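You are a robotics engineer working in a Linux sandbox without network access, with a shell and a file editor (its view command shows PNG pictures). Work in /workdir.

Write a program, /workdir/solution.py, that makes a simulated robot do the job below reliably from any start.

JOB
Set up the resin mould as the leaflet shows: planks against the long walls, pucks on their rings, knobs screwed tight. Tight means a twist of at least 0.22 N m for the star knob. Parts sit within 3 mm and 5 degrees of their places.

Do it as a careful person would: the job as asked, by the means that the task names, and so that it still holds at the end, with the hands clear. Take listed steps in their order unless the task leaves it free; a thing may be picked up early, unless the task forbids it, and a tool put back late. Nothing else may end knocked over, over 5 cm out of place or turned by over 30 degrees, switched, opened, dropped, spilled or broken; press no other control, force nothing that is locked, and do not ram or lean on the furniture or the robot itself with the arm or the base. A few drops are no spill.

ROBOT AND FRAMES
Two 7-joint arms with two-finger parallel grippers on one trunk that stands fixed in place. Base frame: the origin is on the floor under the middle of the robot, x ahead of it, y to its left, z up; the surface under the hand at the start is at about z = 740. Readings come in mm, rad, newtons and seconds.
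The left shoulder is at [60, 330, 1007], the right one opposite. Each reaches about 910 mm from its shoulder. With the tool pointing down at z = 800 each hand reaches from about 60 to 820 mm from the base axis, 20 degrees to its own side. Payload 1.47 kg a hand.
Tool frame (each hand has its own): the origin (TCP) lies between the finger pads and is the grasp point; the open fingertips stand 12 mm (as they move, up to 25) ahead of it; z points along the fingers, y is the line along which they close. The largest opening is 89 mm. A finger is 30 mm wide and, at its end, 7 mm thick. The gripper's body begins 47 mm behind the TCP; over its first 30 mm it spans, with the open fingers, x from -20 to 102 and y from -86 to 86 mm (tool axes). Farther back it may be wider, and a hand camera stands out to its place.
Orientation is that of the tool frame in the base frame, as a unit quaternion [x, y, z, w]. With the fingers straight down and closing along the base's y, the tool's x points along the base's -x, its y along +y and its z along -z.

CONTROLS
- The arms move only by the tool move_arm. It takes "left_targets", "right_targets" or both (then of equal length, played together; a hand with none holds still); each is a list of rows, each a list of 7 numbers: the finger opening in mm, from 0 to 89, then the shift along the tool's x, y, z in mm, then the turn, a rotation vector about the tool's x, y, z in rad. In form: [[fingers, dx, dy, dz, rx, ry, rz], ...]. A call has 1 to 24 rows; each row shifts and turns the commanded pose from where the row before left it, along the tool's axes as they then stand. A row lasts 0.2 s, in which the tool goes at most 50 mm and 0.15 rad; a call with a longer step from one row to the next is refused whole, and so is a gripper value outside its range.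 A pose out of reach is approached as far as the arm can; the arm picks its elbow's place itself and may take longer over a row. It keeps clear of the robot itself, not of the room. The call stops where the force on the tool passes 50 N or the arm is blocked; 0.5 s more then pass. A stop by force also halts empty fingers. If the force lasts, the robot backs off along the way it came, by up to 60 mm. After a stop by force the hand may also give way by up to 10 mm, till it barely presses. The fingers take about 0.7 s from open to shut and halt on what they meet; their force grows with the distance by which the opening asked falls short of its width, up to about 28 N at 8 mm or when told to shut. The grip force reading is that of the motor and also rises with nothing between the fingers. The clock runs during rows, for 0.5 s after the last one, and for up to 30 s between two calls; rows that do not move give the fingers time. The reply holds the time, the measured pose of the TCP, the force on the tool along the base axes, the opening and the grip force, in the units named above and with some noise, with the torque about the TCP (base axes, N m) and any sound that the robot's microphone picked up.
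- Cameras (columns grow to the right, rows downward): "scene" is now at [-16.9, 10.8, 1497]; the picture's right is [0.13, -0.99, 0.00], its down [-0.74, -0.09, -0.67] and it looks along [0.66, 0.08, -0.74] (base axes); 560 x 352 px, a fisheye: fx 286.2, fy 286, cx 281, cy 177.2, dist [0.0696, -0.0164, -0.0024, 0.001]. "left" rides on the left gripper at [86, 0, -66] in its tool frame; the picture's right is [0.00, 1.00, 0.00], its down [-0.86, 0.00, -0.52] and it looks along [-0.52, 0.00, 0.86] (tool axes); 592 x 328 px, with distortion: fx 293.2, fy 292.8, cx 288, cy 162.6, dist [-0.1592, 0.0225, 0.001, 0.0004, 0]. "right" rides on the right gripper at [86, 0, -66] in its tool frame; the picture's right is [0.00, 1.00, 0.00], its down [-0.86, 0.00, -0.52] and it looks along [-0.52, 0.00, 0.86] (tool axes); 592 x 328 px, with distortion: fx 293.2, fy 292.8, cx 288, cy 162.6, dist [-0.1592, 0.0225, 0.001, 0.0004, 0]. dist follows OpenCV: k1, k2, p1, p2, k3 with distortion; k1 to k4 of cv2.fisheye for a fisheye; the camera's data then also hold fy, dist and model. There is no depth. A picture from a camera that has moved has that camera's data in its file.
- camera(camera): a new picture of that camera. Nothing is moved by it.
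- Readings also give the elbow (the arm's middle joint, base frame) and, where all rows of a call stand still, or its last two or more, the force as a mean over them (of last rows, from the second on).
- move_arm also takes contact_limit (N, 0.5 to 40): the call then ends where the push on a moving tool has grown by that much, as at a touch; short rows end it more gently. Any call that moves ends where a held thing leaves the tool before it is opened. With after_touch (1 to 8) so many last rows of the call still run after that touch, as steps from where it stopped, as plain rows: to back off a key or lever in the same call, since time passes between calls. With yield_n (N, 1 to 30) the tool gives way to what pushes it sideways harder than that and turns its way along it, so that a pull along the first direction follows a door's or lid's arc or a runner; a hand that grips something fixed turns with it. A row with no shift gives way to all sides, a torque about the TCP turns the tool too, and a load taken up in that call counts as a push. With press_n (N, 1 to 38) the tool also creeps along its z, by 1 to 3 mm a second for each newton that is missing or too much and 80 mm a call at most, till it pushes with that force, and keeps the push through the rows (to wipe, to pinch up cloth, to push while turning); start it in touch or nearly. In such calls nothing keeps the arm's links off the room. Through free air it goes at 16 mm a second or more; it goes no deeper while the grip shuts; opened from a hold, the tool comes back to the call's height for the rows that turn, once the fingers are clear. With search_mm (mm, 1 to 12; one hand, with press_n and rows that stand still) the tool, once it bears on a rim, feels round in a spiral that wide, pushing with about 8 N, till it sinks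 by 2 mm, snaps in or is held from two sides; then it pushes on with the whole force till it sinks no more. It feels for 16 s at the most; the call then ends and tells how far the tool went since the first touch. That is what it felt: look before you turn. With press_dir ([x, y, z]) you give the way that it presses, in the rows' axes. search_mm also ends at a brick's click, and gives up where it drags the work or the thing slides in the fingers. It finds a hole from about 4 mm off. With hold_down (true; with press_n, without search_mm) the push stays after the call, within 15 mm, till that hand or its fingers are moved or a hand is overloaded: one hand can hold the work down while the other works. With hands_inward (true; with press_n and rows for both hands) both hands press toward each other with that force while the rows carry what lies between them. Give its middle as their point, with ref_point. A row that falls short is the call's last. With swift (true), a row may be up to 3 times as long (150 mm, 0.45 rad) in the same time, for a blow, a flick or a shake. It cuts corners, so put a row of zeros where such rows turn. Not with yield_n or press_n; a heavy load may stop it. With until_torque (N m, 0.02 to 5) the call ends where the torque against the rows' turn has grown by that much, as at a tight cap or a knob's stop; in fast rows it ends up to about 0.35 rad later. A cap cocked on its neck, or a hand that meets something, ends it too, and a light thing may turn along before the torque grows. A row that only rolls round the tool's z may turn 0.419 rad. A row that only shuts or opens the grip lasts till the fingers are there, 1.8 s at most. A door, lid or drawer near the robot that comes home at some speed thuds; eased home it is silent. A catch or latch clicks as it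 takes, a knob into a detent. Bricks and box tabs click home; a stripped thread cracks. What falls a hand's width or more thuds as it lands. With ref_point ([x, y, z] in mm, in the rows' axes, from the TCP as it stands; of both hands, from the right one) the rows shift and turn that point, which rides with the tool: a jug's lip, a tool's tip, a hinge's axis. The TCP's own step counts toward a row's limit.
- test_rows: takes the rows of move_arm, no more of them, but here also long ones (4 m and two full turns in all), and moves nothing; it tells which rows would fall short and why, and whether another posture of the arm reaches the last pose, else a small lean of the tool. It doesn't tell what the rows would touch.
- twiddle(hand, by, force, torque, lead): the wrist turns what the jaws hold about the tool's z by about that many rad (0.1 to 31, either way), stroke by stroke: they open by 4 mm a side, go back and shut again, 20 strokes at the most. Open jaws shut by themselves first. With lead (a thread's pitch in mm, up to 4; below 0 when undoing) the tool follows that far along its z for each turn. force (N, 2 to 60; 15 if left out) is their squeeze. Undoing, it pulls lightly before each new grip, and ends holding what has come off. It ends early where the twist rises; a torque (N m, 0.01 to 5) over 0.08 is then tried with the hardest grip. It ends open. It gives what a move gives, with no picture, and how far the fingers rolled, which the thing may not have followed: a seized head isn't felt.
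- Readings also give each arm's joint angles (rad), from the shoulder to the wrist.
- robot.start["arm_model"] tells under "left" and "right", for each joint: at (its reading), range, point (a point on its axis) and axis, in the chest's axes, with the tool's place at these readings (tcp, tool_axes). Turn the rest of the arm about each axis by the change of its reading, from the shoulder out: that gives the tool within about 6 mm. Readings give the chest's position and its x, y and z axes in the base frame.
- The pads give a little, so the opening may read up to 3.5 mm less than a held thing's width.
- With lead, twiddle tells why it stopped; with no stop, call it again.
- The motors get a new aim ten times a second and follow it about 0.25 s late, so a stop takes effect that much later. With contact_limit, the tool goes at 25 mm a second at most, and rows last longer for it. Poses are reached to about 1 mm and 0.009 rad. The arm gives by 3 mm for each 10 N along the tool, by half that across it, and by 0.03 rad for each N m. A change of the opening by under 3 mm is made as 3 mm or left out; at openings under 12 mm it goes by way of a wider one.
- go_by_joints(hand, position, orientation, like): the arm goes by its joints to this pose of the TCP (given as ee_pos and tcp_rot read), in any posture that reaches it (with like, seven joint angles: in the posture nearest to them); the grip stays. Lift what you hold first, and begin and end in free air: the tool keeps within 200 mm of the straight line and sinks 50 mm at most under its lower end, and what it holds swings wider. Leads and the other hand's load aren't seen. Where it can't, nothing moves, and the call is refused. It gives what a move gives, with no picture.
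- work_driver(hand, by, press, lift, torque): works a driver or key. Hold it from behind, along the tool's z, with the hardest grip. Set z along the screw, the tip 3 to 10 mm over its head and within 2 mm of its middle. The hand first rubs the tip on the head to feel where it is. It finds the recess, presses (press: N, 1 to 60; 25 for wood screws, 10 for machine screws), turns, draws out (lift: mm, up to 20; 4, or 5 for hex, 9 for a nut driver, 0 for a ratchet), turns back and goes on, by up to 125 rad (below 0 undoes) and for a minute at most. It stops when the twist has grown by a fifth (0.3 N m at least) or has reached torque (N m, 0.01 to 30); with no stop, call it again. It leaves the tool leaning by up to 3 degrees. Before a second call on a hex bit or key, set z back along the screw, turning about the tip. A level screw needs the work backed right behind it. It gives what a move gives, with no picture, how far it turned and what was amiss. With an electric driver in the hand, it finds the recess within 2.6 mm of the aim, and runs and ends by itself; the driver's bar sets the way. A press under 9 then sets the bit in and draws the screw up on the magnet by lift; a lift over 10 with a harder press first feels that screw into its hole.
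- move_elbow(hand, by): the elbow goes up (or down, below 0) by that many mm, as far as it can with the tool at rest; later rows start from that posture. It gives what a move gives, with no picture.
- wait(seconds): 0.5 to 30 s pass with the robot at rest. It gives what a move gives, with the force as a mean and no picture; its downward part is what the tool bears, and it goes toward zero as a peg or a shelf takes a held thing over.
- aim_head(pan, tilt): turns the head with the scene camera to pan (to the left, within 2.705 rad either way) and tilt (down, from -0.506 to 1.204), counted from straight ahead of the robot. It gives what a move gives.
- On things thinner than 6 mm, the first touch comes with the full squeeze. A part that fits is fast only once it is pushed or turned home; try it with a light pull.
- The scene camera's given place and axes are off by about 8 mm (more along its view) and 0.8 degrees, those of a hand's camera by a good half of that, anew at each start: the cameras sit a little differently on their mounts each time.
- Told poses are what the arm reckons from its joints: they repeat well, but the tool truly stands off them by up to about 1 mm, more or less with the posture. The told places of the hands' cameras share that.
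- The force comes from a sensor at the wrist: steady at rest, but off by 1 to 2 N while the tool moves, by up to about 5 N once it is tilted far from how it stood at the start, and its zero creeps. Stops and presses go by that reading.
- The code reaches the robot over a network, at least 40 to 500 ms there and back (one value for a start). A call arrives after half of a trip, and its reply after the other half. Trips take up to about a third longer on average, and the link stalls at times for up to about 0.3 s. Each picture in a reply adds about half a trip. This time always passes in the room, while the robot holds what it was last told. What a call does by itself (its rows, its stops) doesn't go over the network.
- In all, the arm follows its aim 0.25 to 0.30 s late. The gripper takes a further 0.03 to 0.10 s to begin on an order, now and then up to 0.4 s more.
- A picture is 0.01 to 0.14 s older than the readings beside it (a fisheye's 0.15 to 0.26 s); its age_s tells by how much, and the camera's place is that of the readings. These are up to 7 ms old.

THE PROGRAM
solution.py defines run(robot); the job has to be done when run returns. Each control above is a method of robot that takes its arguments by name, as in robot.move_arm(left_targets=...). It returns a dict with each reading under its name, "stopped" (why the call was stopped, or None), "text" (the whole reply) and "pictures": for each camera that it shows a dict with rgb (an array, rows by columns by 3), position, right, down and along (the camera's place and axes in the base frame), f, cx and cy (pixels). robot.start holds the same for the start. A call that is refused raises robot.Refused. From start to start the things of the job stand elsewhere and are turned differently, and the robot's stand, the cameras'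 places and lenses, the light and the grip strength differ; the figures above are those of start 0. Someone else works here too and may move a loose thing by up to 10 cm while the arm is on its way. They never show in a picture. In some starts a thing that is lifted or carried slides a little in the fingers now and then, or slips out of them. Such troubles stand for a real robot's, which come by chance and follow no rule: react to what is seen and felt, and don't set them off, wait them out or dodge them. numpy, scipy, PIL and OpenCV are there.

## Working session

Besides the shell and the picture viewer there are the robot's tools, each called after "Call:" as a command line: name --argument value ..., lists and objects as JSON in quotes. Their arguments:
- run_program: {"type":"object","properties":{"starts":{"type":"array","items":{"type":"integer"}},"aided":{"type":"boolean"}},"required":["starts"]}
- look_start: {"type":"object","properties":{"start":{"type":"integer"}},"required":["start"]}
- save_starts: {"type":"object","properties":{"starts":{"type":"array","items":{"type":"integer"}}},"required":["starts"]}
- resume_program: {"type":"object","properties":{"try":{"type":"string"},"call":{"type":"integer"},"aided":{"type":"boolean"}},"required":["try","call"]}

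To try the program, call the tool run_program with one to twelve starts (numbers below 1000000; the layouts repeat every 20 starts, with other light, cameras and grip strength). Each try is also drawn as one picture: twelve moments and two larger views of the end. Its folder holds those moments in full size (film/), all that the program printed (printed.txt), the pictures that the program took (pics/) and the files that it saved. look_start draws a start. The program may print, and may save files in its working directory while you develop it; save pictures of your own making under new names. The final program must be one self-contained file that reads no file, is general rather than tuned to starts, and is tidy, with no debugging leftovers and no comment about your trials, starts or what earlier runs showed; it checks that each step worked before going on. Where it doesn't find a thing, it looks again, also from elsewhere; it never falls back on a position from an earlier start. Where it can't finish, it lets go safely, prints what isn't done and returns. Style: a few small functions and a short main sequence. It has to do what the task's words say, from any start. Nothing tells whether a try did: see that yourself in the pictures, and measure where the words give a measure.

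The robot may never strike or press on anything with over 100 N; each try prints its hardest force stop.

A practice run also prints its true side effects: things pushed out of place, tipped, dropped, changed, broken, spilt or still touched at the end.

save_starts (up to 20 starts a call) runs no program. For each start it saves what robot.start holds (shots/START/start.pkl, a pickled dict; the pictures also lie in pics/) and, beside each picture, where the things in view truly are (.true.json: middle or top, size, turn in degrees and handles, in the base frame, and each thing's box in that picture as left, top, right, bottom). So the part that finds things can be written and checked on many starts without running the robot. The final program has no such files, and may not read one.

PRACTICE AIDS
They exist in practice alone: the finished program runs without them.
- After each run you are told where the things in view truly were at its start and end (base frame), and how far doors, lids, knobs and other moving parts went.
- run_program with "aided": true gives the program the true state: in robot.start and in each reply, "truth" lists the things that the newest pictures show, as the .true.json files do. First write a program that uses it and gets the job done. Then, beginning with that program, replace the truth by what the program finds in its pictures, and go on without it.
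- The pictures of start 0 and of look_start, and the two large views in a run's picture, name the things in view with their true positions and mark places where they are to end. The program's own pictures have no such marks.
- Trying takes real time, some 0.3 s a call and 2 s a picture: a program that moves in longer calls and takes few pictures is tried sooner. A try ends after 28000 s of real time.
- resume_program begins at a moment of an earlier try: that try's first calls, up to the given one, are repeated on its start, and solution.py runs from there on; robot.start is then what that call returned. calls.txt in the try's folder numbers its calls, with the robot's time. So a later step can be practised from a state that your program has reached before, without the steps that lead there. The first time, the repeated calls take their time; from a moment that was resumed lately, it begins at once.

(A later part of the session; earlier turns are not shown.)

```bash
cd /workdir; cat dev/p3_hand.py dev/p4_plan.py dev/p5_bench.py
```

```text
# ---------------------------------------------------------------- the arms

FLIP = np.diag([1.0, -1.0, -1.0, 1.0])
ELBOW_UP = [-0.6, -0.5, 0.0, 2.4, 0.0, 1.25, 0.0]       # the joints of either arm at rest


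class Hand:
    """One arm with its gripper and camera."""

    def __init__(self, robot, side):
        self.robot, self.side, self.sign = robot, side, 1 if side == "left" else -1
        self.shoulder = np.add(robot.start["chest position"], robot.start["arm_model"][side]["point"][0])
        self.read(robot.start)
        self.grip, self.way = 89.0, None        # the opening asked for, and the plan for the part that it holds
        self.given_mount = inv(self.pose) @ camera_pose(robot.start["pictures"][side])
        self.mount = self.given_mount

    def read(self, reply):
        tool = frame(*reply[self.side + "_ee_pos"])
        tool[:3, :3] = Rotation.from_quat(reply[self.side + "_tcp_rot"]).as_matrix()
        self.pose = tool @ FLIP
        self.joints = np.array(reply[self.side + "_joint angles"])
        self.opening = reply[self.side + "_opening"]
        self.force = np.array(reply[self.side + "_ft_force"])
        self.torque = np.array(reply[self.side + "_torque"])
        return reply["stopped"]

    def bearing(self, pose):
        x, y = pose[:2, 3] - self.shoulder[:2]
        return np.degrees(np.arctan2(y, x))

    def twist(self, pose):
        """The turn of the last joint: 0 with the camera pointing away from the shoulder."""
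        return wrap(np.degrees(np.arctan2(pose[1, 0], pose[0, 0])) - self.bearing(pose))

    def slack(self, pose):
        """How far a pose lies within the arm's stretch and the wrist's ranges, below 0 if it is out of reach."""
        up = pose[:3, 2]
        wrist = pose[:3, 3] + 247 * up - self.shoulder
        wrist -= 76 * unit(wrist - up * (wrist @ up))
        span, out = norm(wrist), unit(wrist * (1, 1, 0))
        spread = np.arccos(np.clip((351 ** 2 + span ** 2 - 298 ** 2) / (2 * 351 * span), -1, 1))
        bend = np.degrees(np.arctan2(up[2], -up @ out) + np.arcsin(wrist[2] / span) - spread) - 12.7
        return min(643 - span, span - 200, 2 * (bend - 12), 2 * (162 - abs(self.twist(pose))))

    def follow(self, poses, **options):
        """Passes through the poses, one a row, and tells why it stopped early."""
        rows = []
        for before, after in zip([self.pose] + poses, poses):
            step = FLIP @ inv(before) @ after @ FLIP
            rows.append(np.r_[self.grip, step[:3, 3], Rotation.from_matrix(step[:3, :3]).as_rotvec()].tolist())
        for first in range(0, len(rows), 24):
            stopped = self.read(self.robot.move_arm(**{self.side + "_targets": rows[first:first + 24]}, **options))
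            if stopped:
                return stopped
        return None

    def path(self, start, end, step=40.0, turn=7.5):
        """Poses on the straight way between two, turning the way round that the last joint allows."""
        twist = self.twist(start)
        if start is self.pose:
            last = np.degrees(self.joints[6]) * self.sign
            twist = last + wrap(twist - last)
        change = numbers(end) - numbers(start)
        change[3] = self.twist(end) + self.bearing(end) - twist - self.bearing(start)
        count = int(max(norm(change[:3]) / step, norm(change[3:]) / turn)) + 1
        return [frame(*numbers(start) + change * (i + 1) / count) for i in range(count)]

    def move(self, pose, step=40.0, turn=7.5, **options):
        return self.follow(self.path(self.pose, pose, step, turn), **options)

    def press(self, poses):
        """Passes through the poses while it bears down with 5 N."""
        down = FLIP[:3, :3] @ self.pose[:3, :3].T @ (0, 0, -1)
        return self.follow(poses, press_n=5, press_dir=down.tolist())

    def straighten(self, rest):
        """Brings the elbow back over the line from shoulder to hand, where the arm reaches best."""
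        if np.abs(self.joints - ELBOW_UP).max() > 0.3:
            turn = Rotation.from_matrix((rest @ FLIP)[:3, :3]).as_quat()
            self.read(self.robot.go_by_joints(hand=self.side, position=rest[:3, 3].tolist(),
                                              orientation=turn.tolist(), like=ELBOW_UP))

    def set_fingers(self, opening):
        self.grip = float(opening)
        self.follow([self.pose])

    def boxes(self):
        return list(self.pose @ hand_boxes(self.opening))

    def look(self):
        self.read(self.robot.wait(seconds=0.5))
        data = self.robot.camera(camera=self.side)["pictures"][self.side]
        pose = self.pose.copy()
        pose[:3, :3] = (camera_pose(data) @ inv(self.given_mount))[:3, :3]
        return Picture(data, pose @ self.mount, pose, self.opening)


# ---------------------------------------------------------------- choosing a grasp

# For each kind: how high above its underside the fingers may end, and how far from its middle they may hold it.
HOLDS = {LONG_WALL: ((14, 24), (0, 45, 92)), SHORT_WALL: ((12, 22), (8, 25)), PALE_PLANK: ((3,), (0,)),
         DARK_PLANK: ((3,), (0,)), BOW_TIE: ((2.5,), (0,)), PUCK: ((2.5,), (0, 6, 12)), BAR: ((2,), (32,)),
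         KNOB: ((6,), (0,)), LYING[0]: ((2,), (-30, -55)), LYING[1]: ((2,), (-45,)),
         PUCK_ON_SIDE: ((8,), (0, 6, -6, 11, -11)), KNOB_ON_SIDE: ((10,), (0, 6, -6)), UPTURNED_KNOB: ((2,), (0,)),
         KNOB_ON_LOBE: ((9,), (0,)), KNOB_ON_LOBES: ((9,), (0,))}
WIDTHS = {BOW_TIE: 19, PUCK: 28, PUCK_ON_SIDE: 28, KNOB: 32, KNOB_ON_SIDE: 35.5, UPTURNED_KNOB: 32,
          KNOB_ON_LOBE: 35.5, KNOB_ON_LOBES: 33.5}
TILTS = 0, 10, 20, 30, 40
CARRY = 97.0                # the height over the table at which a carried part clears the studs
HANDOVERS = [(0, frame(465, 0, TABLE + 160, yaw, roll=42) @ frame(z=-6)) for yaw in (0, 180)]
# How a small fallen part is set down to stand, or at least to lie nearer to standing.
ROLLS = {PUCK_ON_SIDE: frame(z=16, pitch=-45) @ frame(z=-14), UPTURNED_KNOB: frame(z=19, pitch=-85) @ frame(z=-6.5),
         KNOB_ON_SIDE: KNOB_ON_LOBE.lie @ inv(KNOB_ON_SIDE.lie), KNOB_ON_LOBE: inv(KNOB_ON_LOBE.lie),
         KNOB_ON_LOBES: inv(KNOB_ON_LOBES.lie)}


@dataclass
class Plan:
    cost: float
    hand: Hand
    part: Part
    grasp: np.ndarray       # the hand's pose in the part's frame
    opening: float          # of the fingers before they grasp; 0 if they only drag the part
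    start: np.ndarray       # the part's pose before and after, in the turn that suits the grasp
    goal: np.ndarray
    final: bool = True


def width(kind, grasp=np.eye(4)):
    """How wide a part is between the fingers; one that lies on its side may also be held by its two faces."""
    return kind.height if abs(grasp[0, 1]) > 0.7 else WIDTHS.get(kind, 2 * kind.half[1])


def grasps(kind):
    """Poses of the hand on a part, each with a cost; a tilted hand reaches farther."""
    floors, offsets = HOLDS[kind]
    flips = range(0, 360, 90 if kind in (PUCK_ON_SIDE, KNOB_ON_SIDE) else 180 if kind.turn == 360 else 360)
    for flip, floor, offset, tilt in product(flips, floors, offsets, (-35,) * (kind is UPTURNED_KNOB) + TILTS):
        middle, angle = (floor + kind.height) / 2, np.radians(abs(tilt))
        to_tip = (middle - floor - 15 * np.sin(angle)) / np.cos(angle)
        grasp = frame(yaw=flip) @ frame(offset, 0, middle, pitch=-tilt)
        grasp = grasp @ frame(z=tip_reach(width(kind, grasp)) - to_tip)
        if to_tip > -3:
            yield abs(tilt) / 10 + 0.5 * floors.index(floor) + 2 * offsets.index(offset), grasp


def fingertips(height, heading, tilt):
    """The pose of the hand whose closed fingertips reach down to a height."""
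    return frame(z=height + 15 * np.sin(np.radians(tilt)), yaw=heading, pitch=-tilt) @ frame(z=tip_reach(0))


def raised(pose, height):
    return frame(z=height) @ pose


def leaned(pose, angle, pivot):
    """A wall's pose when it leans to one side about a line at this height."""
    return pose @ frame(z=pivot + abs(angle) / 10, roll=angle) @ frame(z=-pivot)


def hover(pose, grasp):
    """The hand's pose when it carries a part over this pose."""
    droop = min(130 * abs(pose[2, 0]), 60)
    return raised(pose, max(TABLE + CARRY + droop - pose[2, 3], 42)) @ grasp


def best_turn(hand, step, pose, grasp, opening, obstacles, sweep=0):
    """Of a pose's turns by a step, the one in which the hand is most at ease, with its cost."""
    options = [(np.inf, pose)]
    for turn in range(0, 360, step):
        turned = pose @ frame(yaw=turn)
        at = turned @ grasp
        swung = [turned @ frame(yaw=yaw) @ grasp for yaw in {-sweep, sweep}]
        slack = min(map(hand.slack, swung + [hover(turned, grasp)]))
        boxes = at @ hand_boxes(opening)
        if slack > 4 and gap(boxes[:4], [TABLE_TOP]) > 0 and gap(boxes[4:], [TABLE_TOP]) > 8:
            room = gap(boxes, obstacles)
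            cost = max(0, 35 - slack) / 4 + max(0, 6 - room) ** 2 / 3 + (abs(hand.twist(at)) / 110) ** 2
            options.append((cost if room > -3 else np.inf, turned))
    return min(options, key=lambda option: option[0])


def cheapest(plans):
    return min((way for way in plans if way.cost < np.inf), key=lambda way: way.cost, default=None)


def plan(hands, part, goals, obstacles):
    """The cheapest way to take a part to one of the goals in one grasp, or None. Each goal comes with a cost."""
    kind, plans = part.kind, []
    takes = [(12, 0, 0), (7, 0, 1.5)] + ([(14, 9, 12), (14, -9, 12)] if kind in WALLS else [])
    for hand, (cost, grasp) in product(hands, grasps(kind)):
        cost += norm((hand.pose - part.pose)[:2, 3]) / 300

        def take(margin, lean, penalty):
            opening = width(kind, grasp) + margin
            effort, start = best_turn(hand, kind.turn, leaned(part.pose, lean, 28), grasp, opening, obstacles)
            return Plan(cost + effort + penalty, hand, part, grasp, opening, start, start)

        way = cheapest(starmap(take, takes))
        for extra, goal in goals if way else ():
            if goals is HANDOVERS and min((goal @ grasp)[0, 0], goal[1, 2] * hand.sign) < 0:
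                continue        # a hand gives a wall from its own side, with its camera ahead
            sweep = 36 if kind is KNOB and goal[2, 3] > TABLE + 65 else 0
            effort, end = best_turn(hand, kind.turn, goal, grasp, width(kind, grasp) + 7, obstacles, sweep)
            plans.append(replace(way, cost=way.cost + effort + extra, goal=end))
    return cheapest(plans)


def plan_lift(hands, part, obstacles):
    return plan(hands, part, [(0, frame(x, 0, 55) @ part.pose) for x in (0, -40)], obstacles)


def plan_with_rest(hands, part, goals, obstacles, places):
    """The first leg of the cheapest way to a goal that sets the part down once and grasps it anew."""
    def legs():
        for place in places[:160]:
            first = plan(hands, part, [(0, place)], obstacles)
            second = first and plan(hands, Part(part.kind, place), goals, obstacles)
            if second:
                yield replace(first, cost=first.cost + second.cost, final=False)

    return cheapest(islice(legs(), 6))


def plan_pull(hands, part, shift, obstacles):
    """The cheapest way to shift a part under closed fingertips, or None."""
    plans = []
    for hand, tilt in product(hands, TILTS[:4]):
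        tips = fingertips(part.kind.height, 0, tilt)
        cost, start = best_turn(hand, 30, part.pose, tips, 0, obstacles)
        if hand.slack(shift @ start @ tips) > 10 and gap(shift @ start @ tips @ hand_boxes(0), obstacles) > 0:
            plans.append(Plan(cost + tilt, hand, part, tips, 0.0, start, shift @ start))
    return cheapest(plans)


def plan_drag(hands, part, obstacles, ground):
    """The shortest pull that leaves room to grasp a part, or None; lengthwise if the part may topple."""
    def room(pose):
        return gap(Part(part.kind, raised(pose, 3)).boxes(), obstacles)

    drags = product((15, 30, 55, 90, 130, 180), (0, 180, 90, 270, 45, 135, 225, 315))
    for distance, heading in sorted(drags, key=lambda drag: part.kind in WALLS and drag[1] % 180 > 0):
        direction = (part.pose @ frame(yaw=heading))[:3, 0]
        shifts = [frame(*direction * d) for d in np.linspace(0, distance, 10)]
        moved, rooms = Part(part.kind, shifts[-1] @ part.pose), [room(shift @ part.pose) for shift in shifts]
        if moved.lies_within(ground) > 10 and min(rooms) > min(rooms[0], 2) - 1:
            lift, pull = plan_lift(hands, moved, obstacles), plan_pull(hands, part, shifts[-1], obstacles)
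            if lift and lift.cost < 14 and pull:
                return pull
    return None


# ---------------------------------------------------------------- the bench

STOCK = {LONG_WALL: 2, SHORT_WALL: 2, PALE_PLANK: 1, DARK_PLANK: 1, BAR: 2, LEAFLET: 1, BOW_TIE: 1, PUCK: 4, KNOB: 4}

LEVELS = 0, 18, 38, 53, 69      # what a part may lie on: the table, the base, a plank, a wall or a bar


class Bench:
    """The robot's hands and what it knows of the table and the things on it."""

    def __init__(self, robot):
        self.robot, self.hands = robot, [Hand(robot, side) for side in ("left", "right")]
        self.table = self.base = self.scene = None
        self.head_shift = np.eye(4)
        self.loose = []         # things that are not fitted
        self.phantoms = []      # what looked like a part from afar and wasn't there at a close look
        self.misses = 0         # how many grasps in a row have failed

    def other(self, hand):
        return self.hands[hand is self.hands[0]]

    def obstacles(self, but=None):
        base = replace(self.base, fitted=[part for part in self.base.fitted if part is not but])
        return boxes_of(part for part in [base] + self.loose if part is not but)

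    def travel(self, hand, pose, load=()):
        """Takes a hand from one raised pose to another, in reach and off the leaflet. Tells whether it arrived."""
        leaflet, boxes = boxes_of(p for p in self.loose if p.kind is LEAFLET), np.array([*hand_boxes(89), *load])

        def route(back):
            stops = [frame(*back * unit((hand.shoulder - end[:3, 3])[:2]), abs(back) / 5) @ end
                     for end in (hand.pose, pose) if back]
            return [p for leg in zip([hand.pose] + stops, stops + [pose]) for p in hand.path(*leg)]

        def margin(poses):
            room = min(gap(p @ boxes, leaflet) for p in poses) if leaflet else np.inf
            return min(room - 15, *map(hand.slack, poses), 0)

        if hand.follow(max(map(route, (0, 60, 120, 180, -80, -160)), key=margin)):
            raise Trouble(f"the {hand.side} hand was stopped on its way")
        if norm(hand.pose[:3, 3] - pose[:3, 3]) > 6:
            hand.move(pose)
        return norm(hand.pose[:3, 3] - pose[:3, 3]) < 15

    def park(self, hand):
        rest = frame(340, 520 * hand.sign, 1000, 35 * hand.sign)
        if norm(hand.pose[:3, 3] - rest[:3, 3]) > 20:
            self.travel(hand, rest)
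        hand.straighten(rest)

    def overview(self):
        """Takes a picture of the whole table, with both hands out of the way."""
        for hand in self.hands:
            self.park(hand)
        self.robot.wait(seconds=0.5)
        data = self.robot.camera(camera="scene")["pictures"]["scene"]
        self.scene = Picture(data, camera_pose(data) @ self.head_shift)

    def find_base(self):
        """The pose of the empty base in the overview."""
        for base in Finder([self.scene], self.table).find(BASE, 1):
            pose = align([self.scene], base, ON_TABLE)[0]
            return pose @ frame(yaw=0 if pose[0, 0] > 0 else 180)
        raise Trouble("the base is not in sight")

    def fit_base(self, picture, shift, spreads):
        """The base with its parts, fitted to a picture from a shifted pose, with the share of its edges found."""
        base = replace(self.base, pose=self.base.pose @ shift)
        for spread in spreads:
            base.pose, base.score, _ = align([picture], base, ON_TABLE * spread, boxes_of([base] + self.loose))
        return base

    def track_base(self, picture, shifts=(0,)):
        """Follows the base to where a picture clearly shows it, and tells whether it does."""
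        base = self.fit_base(picture, frame(), [0.4])
        if base.score < 0.7 or len(shifts) > 1:
            fits = [self.fit_base(picture, frame(x, y), [2, 0.5]) for x, y in product(shifts, shifts)]
            base = max([replace(base, score=base.score + 0.12)] + fits, key=lambda fit: fit.score)
        seen = base.score > 0.7 or base.score + colour_fit([picture], base, boxes_of(self.loose)) > 1
        self.base.pose = base.pose if seen else self.base.pose
        return seen

    def survey(self):
        """Finds the loose things anew in the overview. One that doesn't show stays where it was last seen, and so do
        walls, whose tops look like their bottoms."""
        before, self.loose = self.loose, [part for part in self.loose if part.is_raised() or part.upright in WALLS]
        known, boxes = [self.base] + self.loose + self.phantoms, boxes_of(self.hands + self.loose)
        finder = Finder([self.scene], self.table, known, boxes)
        for kind, count in STOCK.items():
            count -= sum(part.upright is kind for part in self.loose + self.base.fitted)
            found = finder.find(kind, count)
            unseen = [old for old in before if old.upright is kind and not any(map(old.is_at, found + self.loose))]
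            self.loose += (found + unseen)[:max(count, 0)]

    def spot(self, pictures, area, part):
        """The best fit of a part in an area: near its place or not, upright or fallen, flat or on other things."""
        others = [other for other in self.loose + self.base.members()[1:] if other is not part]
        alike = [other for other in others if other.kind.colour == part.kind.colour]
        kinds = [part.upright] + [kind for kind in FALLEN if kind.stands_as is part.upright]
        boxes, best = self.obstacles(but=part), Part(part.kind, part.pose, score=0)

        def guesses():
            yield from product([part], {False, part.is_raised()})
            for level, kind in product(LEVELS, kinds):
                finder = Finder(pictures, area, alike if level else others, boxes, TABLE + level)
                yield from product(finder.find(kind, 2), {False, level > 0 and kind not in ROLLS})

        for guess, aslant in guesses():
            fit = refine(pictures, guess, boxes, aslant)
            fit.score -= 0.05 * (fit.kind in FALLEN) + 0.07 * aslant
            apart = all(gap(fit.boxes(), other.boxes()) > -9 for other in alike)
            if apart and fit.score > best.score and fit.rests_on(boxes):
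                best = fit
            if best.score > (0.75 if aslant else 0.8):
                break
        return best if best.score > 0.55 else None

    def is_bare(self, part):
        """Whether the overview shows nothing but the table at a part's place."""
        x, y = part.kind.half + 10
        pixels = self.scene.project(apply(part.pose, np.mgrid[-x:x:5, -y:y:5, 0:1].reshape(3, -1).T))
        return (~ndimage.map_coordinates(self.scene.green, pixels.T[::-1], order=0)).sum() < 12

    def resting_places(self, part, in_base=True):
        """Free places for a part on the base's floor and on the table, the roomiest and nearest first."""
        kind, obstacles, rated = part.kind, self.obstacles(but=part), []
        for x, yaw in product((-25, 25), (90, -90)) if in_base and part.upright in WALLS else ():
            pose = self.base.pose @ frame(x, 0, BASE.height, yaw)
            if gap(Part(kind, raised(pose, 13)).boxes(), obstacles) > 12:
                rated.append((0, pose))
        for x, y, yaw in product(range(-260, 100, 60), range(-480, 481, 60), range(0, kind.turn, 45)):
            place = Part(kind, self.base.pose @ frame(x, y, 0, yaw))
            room = min(gap(place.boxes(), obstacles), place.lies_within(self.table) - 18)
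            if room > 12:
                distance = norm(place.pose[:2, 3] - (350, self.base.pose[1, 3]))
                rated.append((distance + 6 * max(0, 50 - room) + 600 * (not self.is_bare(place)), place.pose))
        return [pose for _, pose in sorted(rated, key=lambda entry: entry[0])]

    def view(self, hand, point, heading, tilt=0.0, distance=260.0):
        """A picture of a point, from as near to the wanted place as the arm reaches."""
        pose = frame(yaw=hand.bearing(frame(*point)) + heading, pitch=-tilt)
        pose[:3, 3] = point - apply(pose, apply(hand.mount, (0, 0, distance)))
        while hand.slack(pose) < 20 and norm(pose[:2, 3] - hand.shoulder[:2]) > 450:
            pose[:2, 3] -= 10 * unit(pose[:2, 3] - hand.shoulder[:2])
        self.travel(hand, pose)
        return hand.look()

    def calibrate(self, hand):
        """Finds how the hand's camera sits on its mount, and where exactly the base is."""
        views = (-135, 0, 0), (-50, 60, 0), (-50, -60, 0), (0, 0, 30), (60, -50, 0), (140, 50, 0)
        pictures = [self.view(hand, apply(self.base.pose, (-20, y, 18)), heading, tilt) for heading, y, tilt in views]
        self.park(hand)
        for guess in MOUNT_GUESSES:
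            share, pose, mount = fit_mount(pictures, self.base, hand.given_mount @ guess)
            if share > 0.85:
                self.base.pose, hand.mount = pose, mount
                return
        raise Trouble(f"the {hand.side} camera's pictures of the base don't agree")

    def calibrate_head(self):
        """Finds how the head's camera sits on its mount, from the base as the hands' cameras have measured it."""
        self.overview()
        scene, fits = self.scene, []
        rough = self.base.pose @ inv(self.find_base()) @ scene.pose
        for guess in MOUNT_GUESSES:
            scene.pose = rough @ guess
            _, share, shift = align([scene], self.base, np.zeros(6), mount=MOUNT * (1, 1, 3, 1, 1, 1))
            scene.pose = scene.pose @ shift
            fits.append((share + colour_fit([scene], self.base, []), scene.pose))
        scene.pose = max(fits, key=lambda fit: fit[0])[1]
        self.head_shift, self.table = inv(camera_pose(scene.data)) @ scene.pose, table_outline(scene)

    def get_ready(self):
        """Finds the table and the base, and calibrates all three cameras on the base."""
        self.robot.aim_head(pan=0.0, tilt=0.93)
        self.overview()
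        self.table = table_outline(self.scene)
        self.base = Part(BASE, self.find_base())
        self.survey()
        for hand in self.hands:
            self.calibrate(hand)
        self.calibrate_head()
        self.loose = []
        self.survey()
```

```bash
cd /workdir; cat dev/p6_steps.py dev/p7_fit.py
```

```text
# ---------------------------------------------------------------- taking a part

HELD, SLID = np.array([0.8, 0.4, 0.3, 0.3, 0.2, 0.3]), np.array([1.5, 0.5, 3.5, 0.4, 2, 0.5])


def identify(bench, pictures, part, area):
    """Finds a part again in an area, and tells whether it is there. A wall's top falls away from where it stood."""
    found = bench.spot(pictures, area, part)
    if found:
        top = part.pose[:2, 1] if part.kind in LYING else (found.pose - part.pose)[:2, 3]
        backward = found.kind in LYING and found.pose[:2, 1] @ top < 0
        part.kind, part.pose = found.kind, found.pose @ frame(yaw=180 * backward)
    return found is not None


def search(bench, part):
    """Looks for a part from high up on two sides: at its place, then over the mould and all over the table."""
    bench.phantoms.clear()
    places = [(x, y * side) for x, y in ((330, 150), (450, 450), (720, 400)) for side in (1, -1)]
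    for x, y in [part.pose[:2, 3], bench.base.pose[:2, 3]] + places:
        hand = bench.hands[int(y < 0)]
        bench.park(bench.other(hand))
        pictures = [bench.view(hand, (x, y, TABLE), heading, distance=330) for heading in (-90, 90)]
        area = cv2.intersectConvexConvex(np.float32(rectangle(400, 400) + (x, y)), bench.table)[1]
        if area is not None and identify(bench, pictures, part, area[:, 0]):
            return
    bench.loose.remove(part)
    raise Trouble(f"no {part.kind.name} is in sight")


def look_at(bench, hand, part, above):
    """Measures a part and its neighbours from two places; a long part is also seen from over one of its ends."""
    ends = [frame(*shift * unit(above[:3, 0] * (1, 1, 0))) @ above for shift in (-130, 75)]
    sides = [frame(*shift * unit(above[:3, 1] * (1, 1, 0))) @ above for shift in (-50, 50)]
    pictures = []
    for pose in max(ends if part.kind.half[0] > 100 else sides, key=hand.slack), above:
        bench.travel(hand, pose)
        pictures.append(hand.look())
    unsure = []
    for other in bench.loose:
        if other is not part and other.kind is not LEAFLET and gap(other.boxes(), part.boxes()) < 40:
            fit = refine(pictures, other, bench.obstacles(but=other))
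            if fit.score > 0.6 and other.kind not in LYING:
                other.pose = fit.pose
            elif other.upright in WALLS:
                unsure.append(other)
    if not identify(bench, pictures, part, part.area(60)):
        bench.loose.remove(part)
        bench.phantoms.append(part)
        raise Trouble(f"the {part.kind.name} is not where it was seen")
    for wall in unsure:
        identify(bench, pictures, wall, wall.area(60))
    bench.loose = [other for other in bench.loose if other is part or not part.clashes_with(other)]


def choose_way(bench, part, goals):
    """Plans the next thing to do with a part: take it to a goal, set it right or nearer, or drag it clear."""
    hands, obstacles = bench.hands, bench.obstacles(but=part)
    if part.kind in LYING:
        goals = HANDOVERS
    elif part.kind in ROLLS:
        goals = [(i / 20, place @ ROLLS[part.kind]) for i, place in enumerate(bench.resting_places(part)[:48])]
    way = plan_lift(hands, part, obstacles)
    if not way or bench.misses > 1:
        way = plan_drag(hands, part, obstacles, bench.base.area() if part.is_raised() else bench.table) or way
    if way and way.opening:
        way = plan(hands, part, goals, obstacles) or plan_with_rest(hands, part, goals, obstacles,
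                                                                    bench.resting_places(part))
    if not way:
        raise Trouble(f"no way to take the {part.kind.name} to its place")
    return way


def approach(bench, part, goals):
    """Closes in on a part, looking at it until the plan holds."""
    way = choose_way(bench, part, goals)
    for _ in range(4):
        hand, expected = way.hand, part.pose
        bench.park(bench.other(hand))
        hand.grip = way.opening
        look_at(bench, hand, part, hover(way.start, way.grasp))
        way = choose_way(bench, part, goals)
        if way.hand is hand and norm((part.pose - expected)[:2, 3]) < 25:
            hand.grip = way.opening
            if bench.travel(hand, hover(way.start, way.grasp)):
                return way
            bench.park(hand)
    raise Trouble(f"the hand doesn't get over the {part.kind.name}")


def drag(bench, way):
    """Presses the closed fingertips onto a part and draws it along."""
    hand, tips = way.hand, way.start @ way.grasp
    hand.set_fingers(0)
    hand.move(raised(tips, 35), step=20)
    hand.move(raised(tips, -3), step=2.5, contact_limit=3)
    hand.press([hand.pose] * 6)
    hand.press(hand.path(hand.pose, way.goal @ inv(way.start) @ hand.pose, step=8))
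    hand.move(hover(way.goal, way.grasp), step=20)
    way.part.pose, bench.misses = way.goal @ inv(way.start) @ way.part.pose, 0


def close_on(way):
    """Goes the last bit to a part with care and grasps it."""
    hand, kind = way.hand, way.part.kind
    if hand.move(way.start @ way.grasp, step=5, contact_limit=4):
        raise Trouble(f"the fingers met something on their way to the {kind.name}")
    hand.set_fingers(0)
    if not -5 < hand.opening - width(kind, way.grasp) < 2.5:
        raise Trouble(f"the fingers missed the {kind.name}")
    x, _, z, _, pitch, _ = numbers(inv(way.start @ way.grasp) @ hand.pose)
    way.grasp, hand.way = way.grasp @ frame(x, 0, z, pitch=pitch), way


def pick_up(bench, way):
    hand, part = way.hand, way.part
    hand.move(raised(way.start, part.kind.height + 11) @ way.grasp)
    bench.misses += 1
    close_on(way)
    bench.misses = 0
    if part.is_raised() and hand.move(raised(hand.pose, 10), step=2.5, contact_limit=8) and hand.opening > 5:
        hand.way = None
        raise Trouble(f"the {part.kind.name} is stuck")
    if hand.move(hover(way.start, way.grasp), step=20) or hand.opening < 5:
        raise Trouble(f"the {part.kind.name} slipped out")


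def measure_grasp(way):
    """Looks how a part sits in the fingers: as it was grasped, unless the picture shows that it has slid down."""
    picture, part = way.hand.look(), way.part
    held = picture.hand @ inv(way.grasp)
    pose, share, _ = align([picture], Part(part.kind, held), HELD)
    slid_pose, slid_share, _ = align([picture], Part(part.kind, raised(held, -4)), SLID)
    if way.hand.opening < 5 or max(share, slid_share) < (0.3 if part.kind is KNOB else 0.5):
        raise Trouble(f"the {part.kind.name} is not in the fingers as it should be")
    part.pose = slid_pose if slid_share > share + 0.17 and slid_pose[2, 3] < held[2, 3] + 2 else pose
    way.grasp = inv(part.pose) @ picture.hand
    return picture


def carry(bench, way, pose):
    bench.travel(way.hand, pose, Part(way.part.kind, inv(way.grasp)).boxes())


def let_go(way):
    way.hand.way, way.part.pose = None, way.goal
    way.hand.set_fingers(way.hand.opening + 6.5)
    way.hand.move(hover(way.goal, way.grasp), step=20)


def set_down(bench, way):
    carry(bench, way, hover(way.goal, way.grasp))
    way.hand.move(raised(way.goal, 20) @ way.grasp, step=20)
    way.hand.move(raised(way.goal, -4) @ way.grasp, step=2.5, contact_limit=2.5)
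    let_go(way)


def put_aside(bench, way):
    """Sets a held part down where it came from, or else on a free place on the table."""
    part, obstacles = way.part, bench.obstacles(but=way.part)
    home = frame(*numbers(way.start)[:2], TABLE, numbers(way.start)[3])
    free = way.start[2, 3] < TABLE + 5 and gap(Part(part.kind, home).boxes(), obstacles) > 5
    for place in ([home] if free else []) + bench.resting_places(part, in_base=False):
        cost, way.goal = best_turn(way.hand, part.kind.turn, place, way.grasp, way.hand.opening + 7, obstacles)
        if cost < 14:
            return set_down(bench, way)
    raise Trouble(f"no place is free for the {part.kind.name}")


def roll_upright(bench, way):
    """Sets a fallen knob or puck down with the hand tilted so far that it rolls toward standing."""
    set_down(bench, way)
    way.part.kind, way.part.pose = way.part.upright, way.goal @ inv(ROLLS[way.part.kind])


def stand_up(bench, way):
    """Hands a lying wall over to the other hand, which sets it down upright."""
    giver, taker, part = way.hand, bench.other(way.hand), way.part
    carry(bench, way, way.goal @ way.grasp)
    measure_grasp(way)
    ahead = frame(yaw=90 + 90 * giver.sign)
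    pose = part.pose @ frame(z=6, roll=-90) @ frame(z=-21) @ ahead
    second = Plan(0, taker, Part(part.upright, pose), frame((ahead @ way.grasp)[0, 3] + 90, 0, 38), 34, pose, pose)
    taker.grip = second.opening
    bench.travel(taker, pose @ frame(z=150) @ second.grasp)
    taker.move(pose @ frame(z=40) @ second.grasp, step=20)
    close_on(second)
    opening = width(part.kind) + 12
    part.kind, second.part, giver.way = part.upright, part, None
    giver.set_fingers(opening)
    giver.move(giver.pose @ frame(z=120), step=20)
    bench.park(giver)
    put_aside(bench, second)


# ---------------------------------------------------------------- fitting a part

# For each kind: how high over its seat the close fit begins, the slant at which its end under the camera goes in
# first, how far short of its place and how deep that end goes in, and how far it then pushes on.
FITS = {LONG_WALL: (6, 2, 2.5, 5, 0.8), SHORT_WALL: (42, 4, 1.8, 7, 1.2), PALE_PLANK: (36, 2, 4, 6, 1.0),
        DARK_PLANK: (36, 2, 4, 6, 1.0), BOW_TIE: (8, 5, 0.8, 4, 0), BAR: (26, 2, 0, 5, 0), KNOB: (12, 0, 0, 5, 0),
        PUCK: (0, 0, 0, 0, 0)}


def circling(middle, radius, count=16):
    """Poses that go round a pose in a widening circle and come back to it."""
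    angles, radii = np.radians(np.arange(count) * 45), radius * np.linspace(0.5, 1, count)
    return [frame(r * np.cos(a), r * np.sin(a)) @ middle for r, a in zip(radii, angles)] + [middle]


def feel_in(hand, target, short):
    """Lowers a held part till it is little short of a pose, feeling round whenever it lands on a rim."""
    for radius in (1.3, 1.8, 2.5, None):
        stopped = hand.move(target, step=2.5, turn=0.6, contact_limit=2.5)
        height = hand.pose[2, 3] - target[2, 3]
        if not stopped or height < short:
            return True
        if radius:
            hand.follow(circling(frame(*target[:2, 3] - hand.pose[:2, 3], -1.2) @ hand.pose, radius))
    return False


def press_home(hand, target):
    """Presses a held part down to its seat, feeling round if it stays high."""
    if hand.pose[2, 3] > target[2, 3] + 10:
        hand.move(raised(target, 8), step=4, contact_limit=8)
    for radius in (0, 1.3, 2.0, 2.6):
        hand.press(circling(hand.pose, radius, 16 if radius else 8))
        if hand.pose[2, 3] < target[2, 3] + 1:
            return
    if hand.pose[2, 3] > target[2, 3] + 4.5:
        raise Trouble("the part doesn't go home")


def centre_on(hand, target):
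    """Shifts a part that rests on its seat sideways to a pose."""
    for _ in range(4):
        error = (target - hand.pose)[:2, 3]
        if norm(error) > 0.6:
            hand.move(frame(*error) @ hand.pose)


def fit_in(way):
    """Lowers a held part into its place, one end first."""
    kind = way.part.kind
    entry, slant, short, dip, push = FITS[kind]
    lead = way.goal @ frame(yaw=0 if way.grasp[0, 0] > 0 else 180) @ frame(kind.half[0])

    def at(x, z, pitch):
        return lead @ frame(x, 0, z, pitch=pitch) @ inv(lead) @ way.goal @ way.grasp

    hand = way.hand
    hand.move(at(-short, entry + 5, slant), step=20)
    if not feel_in(hand, at(-short, entry - dip, slant), max(dip - 3, 2.5)):
        raise Trouble(f"the {kind.name} doesn't go in")
    if kind is PUCK:
        centre_on(hand, at(0, 0, 0))
    elif kind is not KNOB:
        hand.move(at(push, entry - dip, slant), step=1.5)
        feel_in(hand, at(push, entry - dip, 0), 1.2)
        hand.move(at(0, entry - dip, 0))
        press_home(hand, at(0, 0, 0))
    if kind is BOW_TIE:     # its ends push both planks back against their walls
        hand.follow([at(x, 0.5, 0) for x in (0, 1.3, 1.3, -1.3, -1.3, 0)])


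def push_to_wall(bench, hand, start, goal):
    """Pushes a plank against its wall with the closed fingertips at the middle of its live edge."""
    heading = 0 if hand.pose[:2, 0] @ goal[:2, 0] > 0 else 180
    for tilt in TILTS:
        tips = frame(0, 33) @ fingertips(12.5, heading, tilt)
        if min(hand.slack(goal @ tips), hand.slack(hover(goal, tips))) > 12:
            break
    begin = goal @ frame(0, apply(inv(goal), start[:3, 3])[1] + 2.5)
    hand.grip = 0.0
    hand.move(hover(begin, tips))
    hand.move(raised(begin, 14) @ tips, step=20)
    if not feel_in(hand, begin @ tips, 3):
        raise Trouble("the fingers don't get in beside the plank")
    hand.move(goal @ frame(0, -1.3) @ tips, step=2.5)
    hand.move(goal @ frame(0, 3) @ tips)
    hand.move(hover(goal @ frame(0, 3), tips), step=20)


def sits(bench, picture, part, place):
    """Whether a picture shows a part in its place."""
    part.pose = bench.base.pose @ place
    if not bench.track_base(picture):
        return False
    seated, obstacles = Part(part.kind, bench.base.pose @ place), bench.obstacles(but=part)
    if part.kind is KNOB:       # it turns freely on its stud
        seated.pose = seated.pose @ frame(yaw=numbers(inv(seated.pose) @ refine([picture], seated, obstacles).pose)[3])
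    spread = np.array([1, 0.25, 3, 0.1, 1.5, 0.3] if part.kind in WALLS else [2, 2, 0.5, 1, 0.3, 0.3])
    part.pose, share, _ = align([picture], seated, spread, obstacles)
    error = numbers(inv(seated.pose) @ part.pose)
    height = error[2] + np.radians(abs(error[4])) * part.kind.half[0]
    seen = share > (0.35 if part.kind is KNOB else 0.45)
    return seen and norm(error[:2]) < 2.4 and abs(error[3]) < 4 and height < 4.8


def check(bench, hand, part, place):
    """Makes sure by sight that a part sits in its place. A wall is seen from the side, to tell its height."""
    if part.kind in WALLS:
        bench.travel(hand, frame(*-115 * unit(bench.base.pose[:2, :2] @ place[:2, 3]), 25) @ hand.pose)
    for _ in range(3):
        if sits(bench, hand.look(), part, place):
            bench.loose.remove(part)
            turn = numbers(inv(bench.base.pose @ place) @ part.pose)[3] if part.kind is KNOB else 0
            bench.base.fitted.append(Part(part.kind, place @ frame(yaw=turn)))
            return
        bench.travel(hand, frame(*40 * unit(hand.shoulder - hand.pose[:3, 3])) @ hand.pose)
    raise Trouble(f"the {part.kind.name} doesn't sit in its place")


def right_wall(bench, wall):
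    """Looks whether a long wall has been left leaning outward, and draws its top back in if so."""
    hand, obstacles = bench.hands[int(bench.base.pose[1, 3] < 0)], bench.obstacles(but=wall)
    for _ in range(3):
        bench.park(bench.other(hand))
        picture = bench.view(hand, (bench.base.pose @ wall.pose)[:3, 3], 90 * hand.sign, distance=280)
        if not bench.track_base(picture):
            raise Trouble("the base is not where it was")
        seated = Part(LONG_WALL, bench.base.pose @ wall.pose)
        pose = align([picture], seated, np.array([0.5, 0.5, 0.3, 0.1, 0.1, 5]), obstacles)[0]
        top = apply(pose - seated.pose, (0, 0, LONG_WALL.height)) * (1, 1, 0)
        if norm(top) < 3.5:
            return
        way = plan_pull(bench.hands, Part(LONG_WALL, frame(*top) @ seated.pose), frame(*-1.2 * top), obstacles)
        if way:
            hand = way.hand
            bench.park(bench.other(hand))
            bench.travel(hand, hover(way.start, way.grasp))
            drag(bench, way)
    raise Trouble("a long wall leans outward")
```

```bash
cd /workdir; cat dev/p8_knobs.py dev/p9_job.py; cat dev/dbg.py
```

```text
# ---------------------------------------------------------------- screwing

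PITCH = 1.25
RUN_DOWN = 5.5 * 360        # the turn that leaves a knob just clear of its bar
TIGHT = 0.35                # N m
KNOB_OPENING = 46.0


def free_arc(hand, axis, grasp, obstacles):
    """Between which turns about a knob's axis the hand can hold it."""
    def free(yaw):
        at = axis @ frame(yaw=yaw) @ grasp
        return hand.slack(at) > 6 and abs(hand.twist(at)) < 140 and gap(at @ hand_boxes(KNOB_OPENING), obstacles) > 2

    ends = [next((yaw for yaw in range(0, 240, 5) if not free(side * yaw)), 240) - 5 for side in (-1, 1)]
    return -ends[0], ends[1]


def swing(hand, axis, start, angle, step, lead=0.0, **options):
    """Turns the hand about an axis, on from a pose. Gives the angle that it went and whether it was stopped."""
    start, turns = inv(axis) @ start, np.linspace(0, angle, int(abs(angle) / step) + 2)[1:]
    poses = [axis @ frame(z=lead * turn / 360, yaw=turn) @ start for turn in turns]
    stopped = hand.follow(poses, swift=step > 8, **options)
    return angle / 2 + wrap(numbers(inv(axis) @ hand.pose @ inv(start))[3] - angle / 2), stopped


def twist_on(hand, axis):
    """The torque with which a knob resists being turned clockwise."""
    return hand.torque[2] + np.cross((hand.pose[:3, 3] - axis[:3, 3]) / 1000, hand.force)[2]


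def stroke(hand, axis, angle, step):
    """Grips a knob and turns it clockwise. Gives the angle that it went and whether it is tight."""
    zero = twist_on(hand, axis)
    hand.set_fingers(0)
    if not -5 < hand.opening - width(KNOB) < 6:
        raise Trouble("the fingers missed the star knob")
    turned, stopped = swing(hand, axis, hand.pose, -angle, step, PITCH, until_torque=0.2)
    for _ in range(15 if stopped else 0):
        turned += swing(hand, axis, hand.pose, -1.2, 2)[0]
        if twist_on(hand, axis) - zero > TIGHT:
            break
    tight = twist_on(hand, axis) - zero > TIGHT
    hand.set_fingers(KNOB_OPENING)
    return -turned, tight


def screw(way, angle, step, obstacles):
    """Turns the knob between the open fingers stroke by stroke, by an angle or till it is tight, which it tells."""
    hand, axis = way.hand, way.goal
    arcs = [(free_arc(hand, axis, grasp, obstacles), grasp) for _, grasp in grasps(KNOB)]
    (low, high), way.grasp = max(arcs, key=lambda arc: arc[0][1] - arc[0][0])
    if high - low < 65:
        raise Trouble("the hand has no room to turn the star knob")
    yaw, tight = 0.0, False
    hand.move(axis @ way.grasp, step=5)
    while angle > 3 and not tight:
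        start = yaw + 60 * ((min(high, max(low + angle, yaw) + 59) - yaw) // 60)
        swing(hand, axis, way.goal @ way.grasp, start - yaw, 22)
        turned, tight = stroke(hand, axis, min(start - low, angle), step)
        yaw, angle = start - turned, angle - max(turned, 10)
        way.goal = axis @ frame(yaw=yaw)
    return tight


def run_down(bench, way):
    """Screws a knob that the hand has set on its stud down to just over the bar."""
    hand = way.hand
    hand.move(raised(way.goal, 2) @ way.grasp, step=2, contact_limit=3)
    hand.way = None
    hand.set_fingers(KNOB_OPENING)
    screw(way, RUN_DOWN, 20, bench.obstacles(but=way.part))


def tighten(bench, knob):
    """Gives a knob on its stud two thirds of a turn at most, and tells whether it is tight."""
    base, obstacles = bench.base.pose, bench.obstacles(but=knob)
    way = plan(bench.hands, Part(KNOB, base @ knob.pose), [(0, base @ knob.pose)], obstacles)
    if not way:
        raise Trouble("a star knob is out of reach")
    hand = way.hand
    bench.park(bench.other(hand))
    hand.grip = KNOB_OPENING
    bench.travel(hand, hover(way.goal, way.grasp))
    if not bench.track_base(hand.look()):
        raise Trouble("the base is not where it was")
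    way.goal = bench.base.pose @ inv(base) @ way.goal
    if hand.move(way.goal @ way.grasp, step=5, contact_limit=4):
        raise Trouble("the fingers met something on their way to the star knob")
    tight = screw(way, 240, 2.5, obstacles)
    knob.pose = inv(bench.base.pose) @ way.goal
    hand.move(hover(way.goal, way.grasp), step=20)
    return tight


# ---------------------------------------------------------------- the job

TRIES = 12
FINGER_ROOM = {DARK_PLANK: 24, PALE_PLANK: 18}      # between a plank and its wall as it goes in
STEPS = ([(LONG_WALL, frame(76, 0, 12, 90)), (LONG_WALL, frame(-76, 0, 12, -90)),
          (SHORT_WALL, frame(0, 126, 12)), (SHORT_WALL, frame(0, -126, 12)),
          (DARK_PLANK, frame(44, 0, 18, 90)), (PALE_PLANK, frame(-44, 0, 18, -90)), (BOW_TIE, frame(0, 0, 30))]
         + [(PUCK, frame(x, y, 38)) for x in (50, -50) for y in (68, -68)]
         + [(BAR, frame(0, y, 55)) for y in (68, -68)] + [(KNOB, frame(x, y, 69)) for x, y in STUDS])


def goals_for(kind, pose):
    """The poses in which a part may be let go, with costs: a plank leaves room for a finger, a long wall may lean."""
    if kind in PLANKS:
        return [(0, pose @ frame(0, FINGER_ROOM[kind]))]
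    if kind is LONG_WALL:
        return [(0, pose)] + [(0.75 * lean, leaned(pose, -lean, 3)) for lean in (4, 8)]
    return [(0, pose @ frame(yaw=yaw)) for yaw in ((0, 20, 40) if kind is KNOB else (0,))]


def choose_part(bench, kind, goals):
    """The handiest part of a kind; one that lies astray in the mould comes first."""
    def effort(part):
        way = plan(bench.hands, part, goals, bench.obstacles(but=part))
        return not part.is_raised(), part.score < 0.55, way.cost if way else 1000 + norm(part.pose[:2, 3])

    bench.overview()
    bench.survey()
    if not any(part.upright is kind for part in bench.loose):
        bench.loose.append(Part(kind, frame(450, 0, TABLE)))
        search(bench, bench.loose[-1])
    return min((part for part in bench.loose if part.upright is kind), key=effort)


def fetch(bench, kind, goals):
    """Takes up a part in a grasp that reaches a goal, after freeing it, setting it upright or nearer if need be."""
    part = choose_part(bench, kind, goals)
    for _ in range(8):
        way = approach(bench, part, goals)
        if not way.opening:
            drag(bench, way)
            continue
        pick_up(bench, way)
        if not way.final:
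            set_down(bench, way)
        elif part.kind is not kind:
            (stand_up if kind in WALLS else roll_upright)(bench, way)
        else:
            return way
    raise Trouble(f"the {kind.name} can't be taken as its place needs it")


def do_step(bench, kind, place):
    way = fetch(bench, kind, goals_for(kind, bench.base.pose @ place))
    carry(bench, way, hover(way.goal, way.grasp))
    goal = inv(bench.base.pose) @ way.goal
    if not bench.track_base(measure_grasp(way)):
        raise Trouble("the base is not where it was")
    way.goal = bench.base.pose @ goal
    fit_in(way)
    if kind is KNOB:
        with suppress(Trouble):     # the check below tells if it is on its stud, and tightening makes up the turns
            run_down(bench, way)
        place = inv(bench.base.pose) @ way.goal
    let_go(way)
    if kind in PLANKS:
        push_to_wall(bench, way.hand, way.goal, way.goal @ frame(0, -FINGER_ROOM[kind]))
    check(bench, way.hand, way.part, place)
    bench.phantoms.clear()


def tighten_all(bench):
    """Tightens the knobs in turn, so that the bars come down evenly."""
    loose = [part for part in bench.base.fitted if part.kind is KNOB]
    for _ in range(14):
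        loose = [knob for knob in loose if not persist(bench, tighten, knob)]
    if loose:
        raise Trouble(f"{len(loose)} of the star knobs don't get tight")


def free_hands(bench):
    """Lifts both hands clear, sets down what they still hold, and gives the parts that they have lost."""
    lost = []
    for hand in sorted(bench.hands, key=lambda hand: bool(hand.way)):
        way, hand.way = hand.way, None
        if way and hand.opening < 5:
            lost.append(way.part)
            back = (way.start @ way.grasp - hand.pose)[:2, 3]       # the hand goes on a little before it stops
            x, y, _, yaw, _, _ = numbers(frame(*unit(back) * min(norm(back), 80)) @ hand.pose @ inv(way.grasp))
            way.part.pose, way = frame(x, y, TABLE + bench.base.covers((x, y)) * BASE.height, yaw), None
        if not way and hand.opening > hand.grip + 3:
            hand.set_fingers(min(hand.opening + 7, 89))
        hand.way = way
        hand.move(raised(hand.pose, max(0, TABLE + CARRY + 40 - hand.pose[2, 3])), step=20)
        if way:
            put_aside(bench, way)
    return lost


def recover(bench):
    """Gets the hands free, and finds the base and any lost part again."""
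    lost = free_hands(bench)
    bench.overview()
    if bench.base:
        bench.track_base(bench.scene, range(-80, 81, 40))
    for part in lost:
        search(bench, part)


def persist(bench, action, *arguments):
    """Tries a step till it works."""
    for attempt in range(TRIES):
        try:
            if attempt:
                recover(bench)
            return action(bench, *arguments)
        except (Trouble, bench.robot.Refused):
            if attempt == TRIES - 1:
                raise


def run(robot):
    bench = Bench(robot)
    try:
        persist(bench, Bench.get_ready)
        for kind, place in STEPS:
            persist(bench, do_step, kind, place)
        for wall in bench.base.fitted[:2]:
            persist(bench, right_wall, wall)
        tighten_all(bench)
    except (Trouble, robot.Refused) as trouble:
        left = [kind.name for kind, _ in STEPS[len(bench.base.fitted) if bench.base else 0:]]
        print(f"Stopped: {trouble}. Not done: {', '.join(left + ['tightening the star knobs'])}.")
    with suppress(Trouble, robot.Refused):
        free_hands(bench)
        bench.overview()


# ---- development logging
import pickle, traceback
np.set_printoptions(suppress=True, precision=1, linewidth=200, floatmode='maxprec')
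_log = open('log.txt', 'w'); _truth = []; _seen = []; _pics = []; _fits = []; _B = []; _calls = [0]
def log(*a):
    _log.write(' '.join(str(x) for x in a) + '\n'); _log.flush()
def _rel(p):
    return numbers(inv(_B[0].base.pose) @ p) if _B and _B[0].base else numbers(p)
_binit = Bench.__init__
def _bi(self, robot): _binit(self, robot); _B[:] = [self]
Bench.__init__ = _bi
_follow = Hand.follow
def _f(self, poses, **o):
    r = _follow(self, poses, **o); a, b = _rel(poses[-1]), _rel(self.pose); e = b - a; e[3] = wrap(e[3])
    log(' ', _calls[0], self.side[0], len(poses), a, 'err', e, 'F', self.force, 'T', (self.torque * 100).round(), 'w', self.opening, (r or '')[:25], self.joints if not o and norm(e[:3]) > 4 else '')
    return r
Hand.follow = _f
_pinit = Picture.__init__
def _pi(self, data, pose, hand=None, opening=0.0):
    _pinit(self, data, pose, hand, opening); self.n = len(_pics); _pics.append([data, pose, hand, opening])
Picture.__init__ = _pi
_align = align
def align(pictures, part, spread, boxes=(), mount=np.zeros(6)):
    r = _align(pictures, part, spread, boxes, mount)
    if not _quiet: log('   align', pictures[-1].n, part.kind.name, numbers(inv(part.pose) @ r[0]), round(r[1], 2), numbers(r[2]) if mount.any() else '')
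    _fits.append((pictures[-1].n, part.kind.name, part.pose, r[0], spread, list(boxes), r[1], [(p.kind.name, p.pose) for p in part.fitted]))
    return r
_choose = choose_way
def choose_way(bench, part, goals):
    w = _choose(bench, part, goals)
    log('  way', w.hand.side, 'cost %.1f' % w.cost, 'grasp', numbers(w.grasp), 'goal', _rel(w.goal), 'slack %.0f %.0f' % (w.hand.slack(w.start @ w.grasp), w.hand.slack(w.goal @ w.grasp)), w.opening, w.final)
    return w
_step = do_step
def do_step(bench, kind, place, *a):
    log('STEP', len(bench.base.fitted) + 1, kind.name, numbers(place)[:2], 'call', _calls[0], 'base', numbers(bench.base.pose)[[0, 1, 3]])
    _save(bench, len(bench.base.fitted) + 1)
    return _step(bench, kind, place, *a)
_tighten = tighten
def _save(bench, key):
    _states[key] = (_calls[0], bench.table, bench.base.pose, bench.head_shift, [(h.given_mount, h.mount, h.grip, h.shoulder) for h in bench.hands],
        [(p.kind.name, p.pose) for p in bench.loose], [(p.kind.name, p.pose) for p in bench.base.fitted])
def tighten(bench, knob):
    n = max(list(_states) + [17]) + 1
    log('STEP', n, 'tighten', numbers(knob.pose)[[0, 1, 3]], 'call', _calls[0], 'base', numbers(bench.base.pose)[[0, 1, 3]]); _save(bench, n)
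    return _tighten(bench, knob)
_tinit = Trouble.__init__
def _ti(self, *a): _tinit(self, *a); log('TROUBLE', a[0]); print(len(_B[0].base.fitted) + 1 if _B and _B[0].base else 0, a[0])
Trouble.__init__ = _ti
_refine = refine
def refine(pictures, part, boxes, aslant=False):
    global _quiet
    _quiet = True; r = _refine(pictures, part, boxes, aslant); _quiet = False
    log('   refine', pictures[-1].n, r.kind.name, _rel(r.pose)[:6 if aslant else 4], "moved", numbers(inv(part.pose) @ r.pose)[[0, 1, 3]], round(r.score, 2)); return r
_sits = sits
def sits(bench, picture, part, place):
    r = _sits(bench, picture, part, place); log('check', part.kind.name, numbers(inv(bench.base.pose @ place) @ part.pose), round(_fits[-1][6], 2)); return r
_stroke = stroke
def stroke(hand, axis, angle, step):
    r = _stroke(hand, axis, angle, step); log('turned', round(r[0]), 'of', round(angle), r[1]); return r
_track = Bench.track_base
def _tb(self, picture, *a):
    global _quiet
    before = self.base.pose; _quiet = True; n = len(_fits); r = _track(self, picture, *a); _quiet = False
    log('   base', picture.n, numbers(inv(before) @ self.base.pose)[[0, 1, 3]], round(_fits[n][6], 2), round(max(f[6] for f in _fits[n:]), 2), r); del _fits[n + 1:]; return r
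Bench.track_base = _tb
for _n in ('drag', 'stand_up', 'roll_upright', 'put_aside', 'recover', 'search', 'right_wall'):
    def _w(*a, _f=globals()[_n], _n=_n):
        log('DO', _n); return _f(*a)
    globals()[_n] = _w
_quiet = False
EXPERIMENT = None; _states = {}; _RESUME = None
def _restore(self, robot):
    n, table, base, shift, hands, loose, placed = _RESUME
    by = {k.name: k for k in list(HOLDS) + [LEAFLET]}
    self.phantoms = []; self.misses = 0; self.scene = None; self.robot, self.table, self.base, self.head_shift = robot, table, Part(BASE, base), shift
    self.loose, self.base.fitted = [[Part(by[k], p) for k, p in l] for l in (loose, placed)]
    self.hands = []; r = robot.wait(seconds=0.5); _calls[0] = n + 1
    for side, (a, b, c, d) in zip(('left', 'right'), hands):
        h = Hand.__new__(Hand); h.robot, h.side, h.sign, h.given_mount, h.mount, h.grip, h.shoulder = robot, side, 1 if side == 'left' else -1, a, b, c, d
        h.way = None; h.read(r); self.hands.append(h)
    _B[:] = [self]; del STEPS[:len(placed)]
class _Proxy:
    def __init__(s, r): s._r = r; s.start = r.start; s.Refused = r.Refused; s.last = r.start
    def __getattr__(s, k):
        f = getattr(s._r, k)
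        def g(**kw):
            _calls[0] += 1
            try: r = f(**kw)
            except s.Refused as e: log('TROUBLE refused', k, e); print('refused', e); raise
            if 'time_s' in r: s.last = r
            if 'sound' in r or 'heard' in r.get('text', ''): log('   SOUND', r.get('sound'), [l for l in r['text'].split('\n') if 'sound' in l or 'heard' in l])
            if k == 'camera' and r.get('truth') and _B and _B[0].base:
                _truth.append((len(_pics), r['truth']))
                for t in r['truth']:
                    if kw['camera'] == 'scene' and not any(u['name'] == t['name'] and norm(np.subtract(u['centre'], t['centre'])) < 4 and abs(u['tilt'] - t['tilt']) < 4 for u in _seen):
                        if _seen and len(_truth) > 1 and not any(u['name'] == t['name'] for u in _seen) + 0: pass
                        log('TRUE', t['name'], t['centre'], t['yaw'], 'tilt', t['tilt'], 'rel', _rel(frame(*t['centre']))[:3].round()) if len(_truth) > 13 else 0
                        _seen.append(t)
            return r
        return g
_run = run
def run(robot):
    p = _Proxy(robot)
    if _RESUME: Bench.__init__ = _restore; Bench.get_ready = lambda s: None
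    try:
        _run(p)
        if EXPERIMENT: EXPERIMENT(_B[0])
    except Exception as e:
        log(traceback.format_exc()); print('EXC', repr(e))
    finally:
        print('calls', _calls[0], 'time', p.last.get('time_s'))
        pickle.dump((_pics, _fits), open('pics.pkl', 'wb')); pickle.dump(_states, open('states.pkl', 'wb')); pickle.dump(_truth, open('truth.pkl', 'wb'))
```

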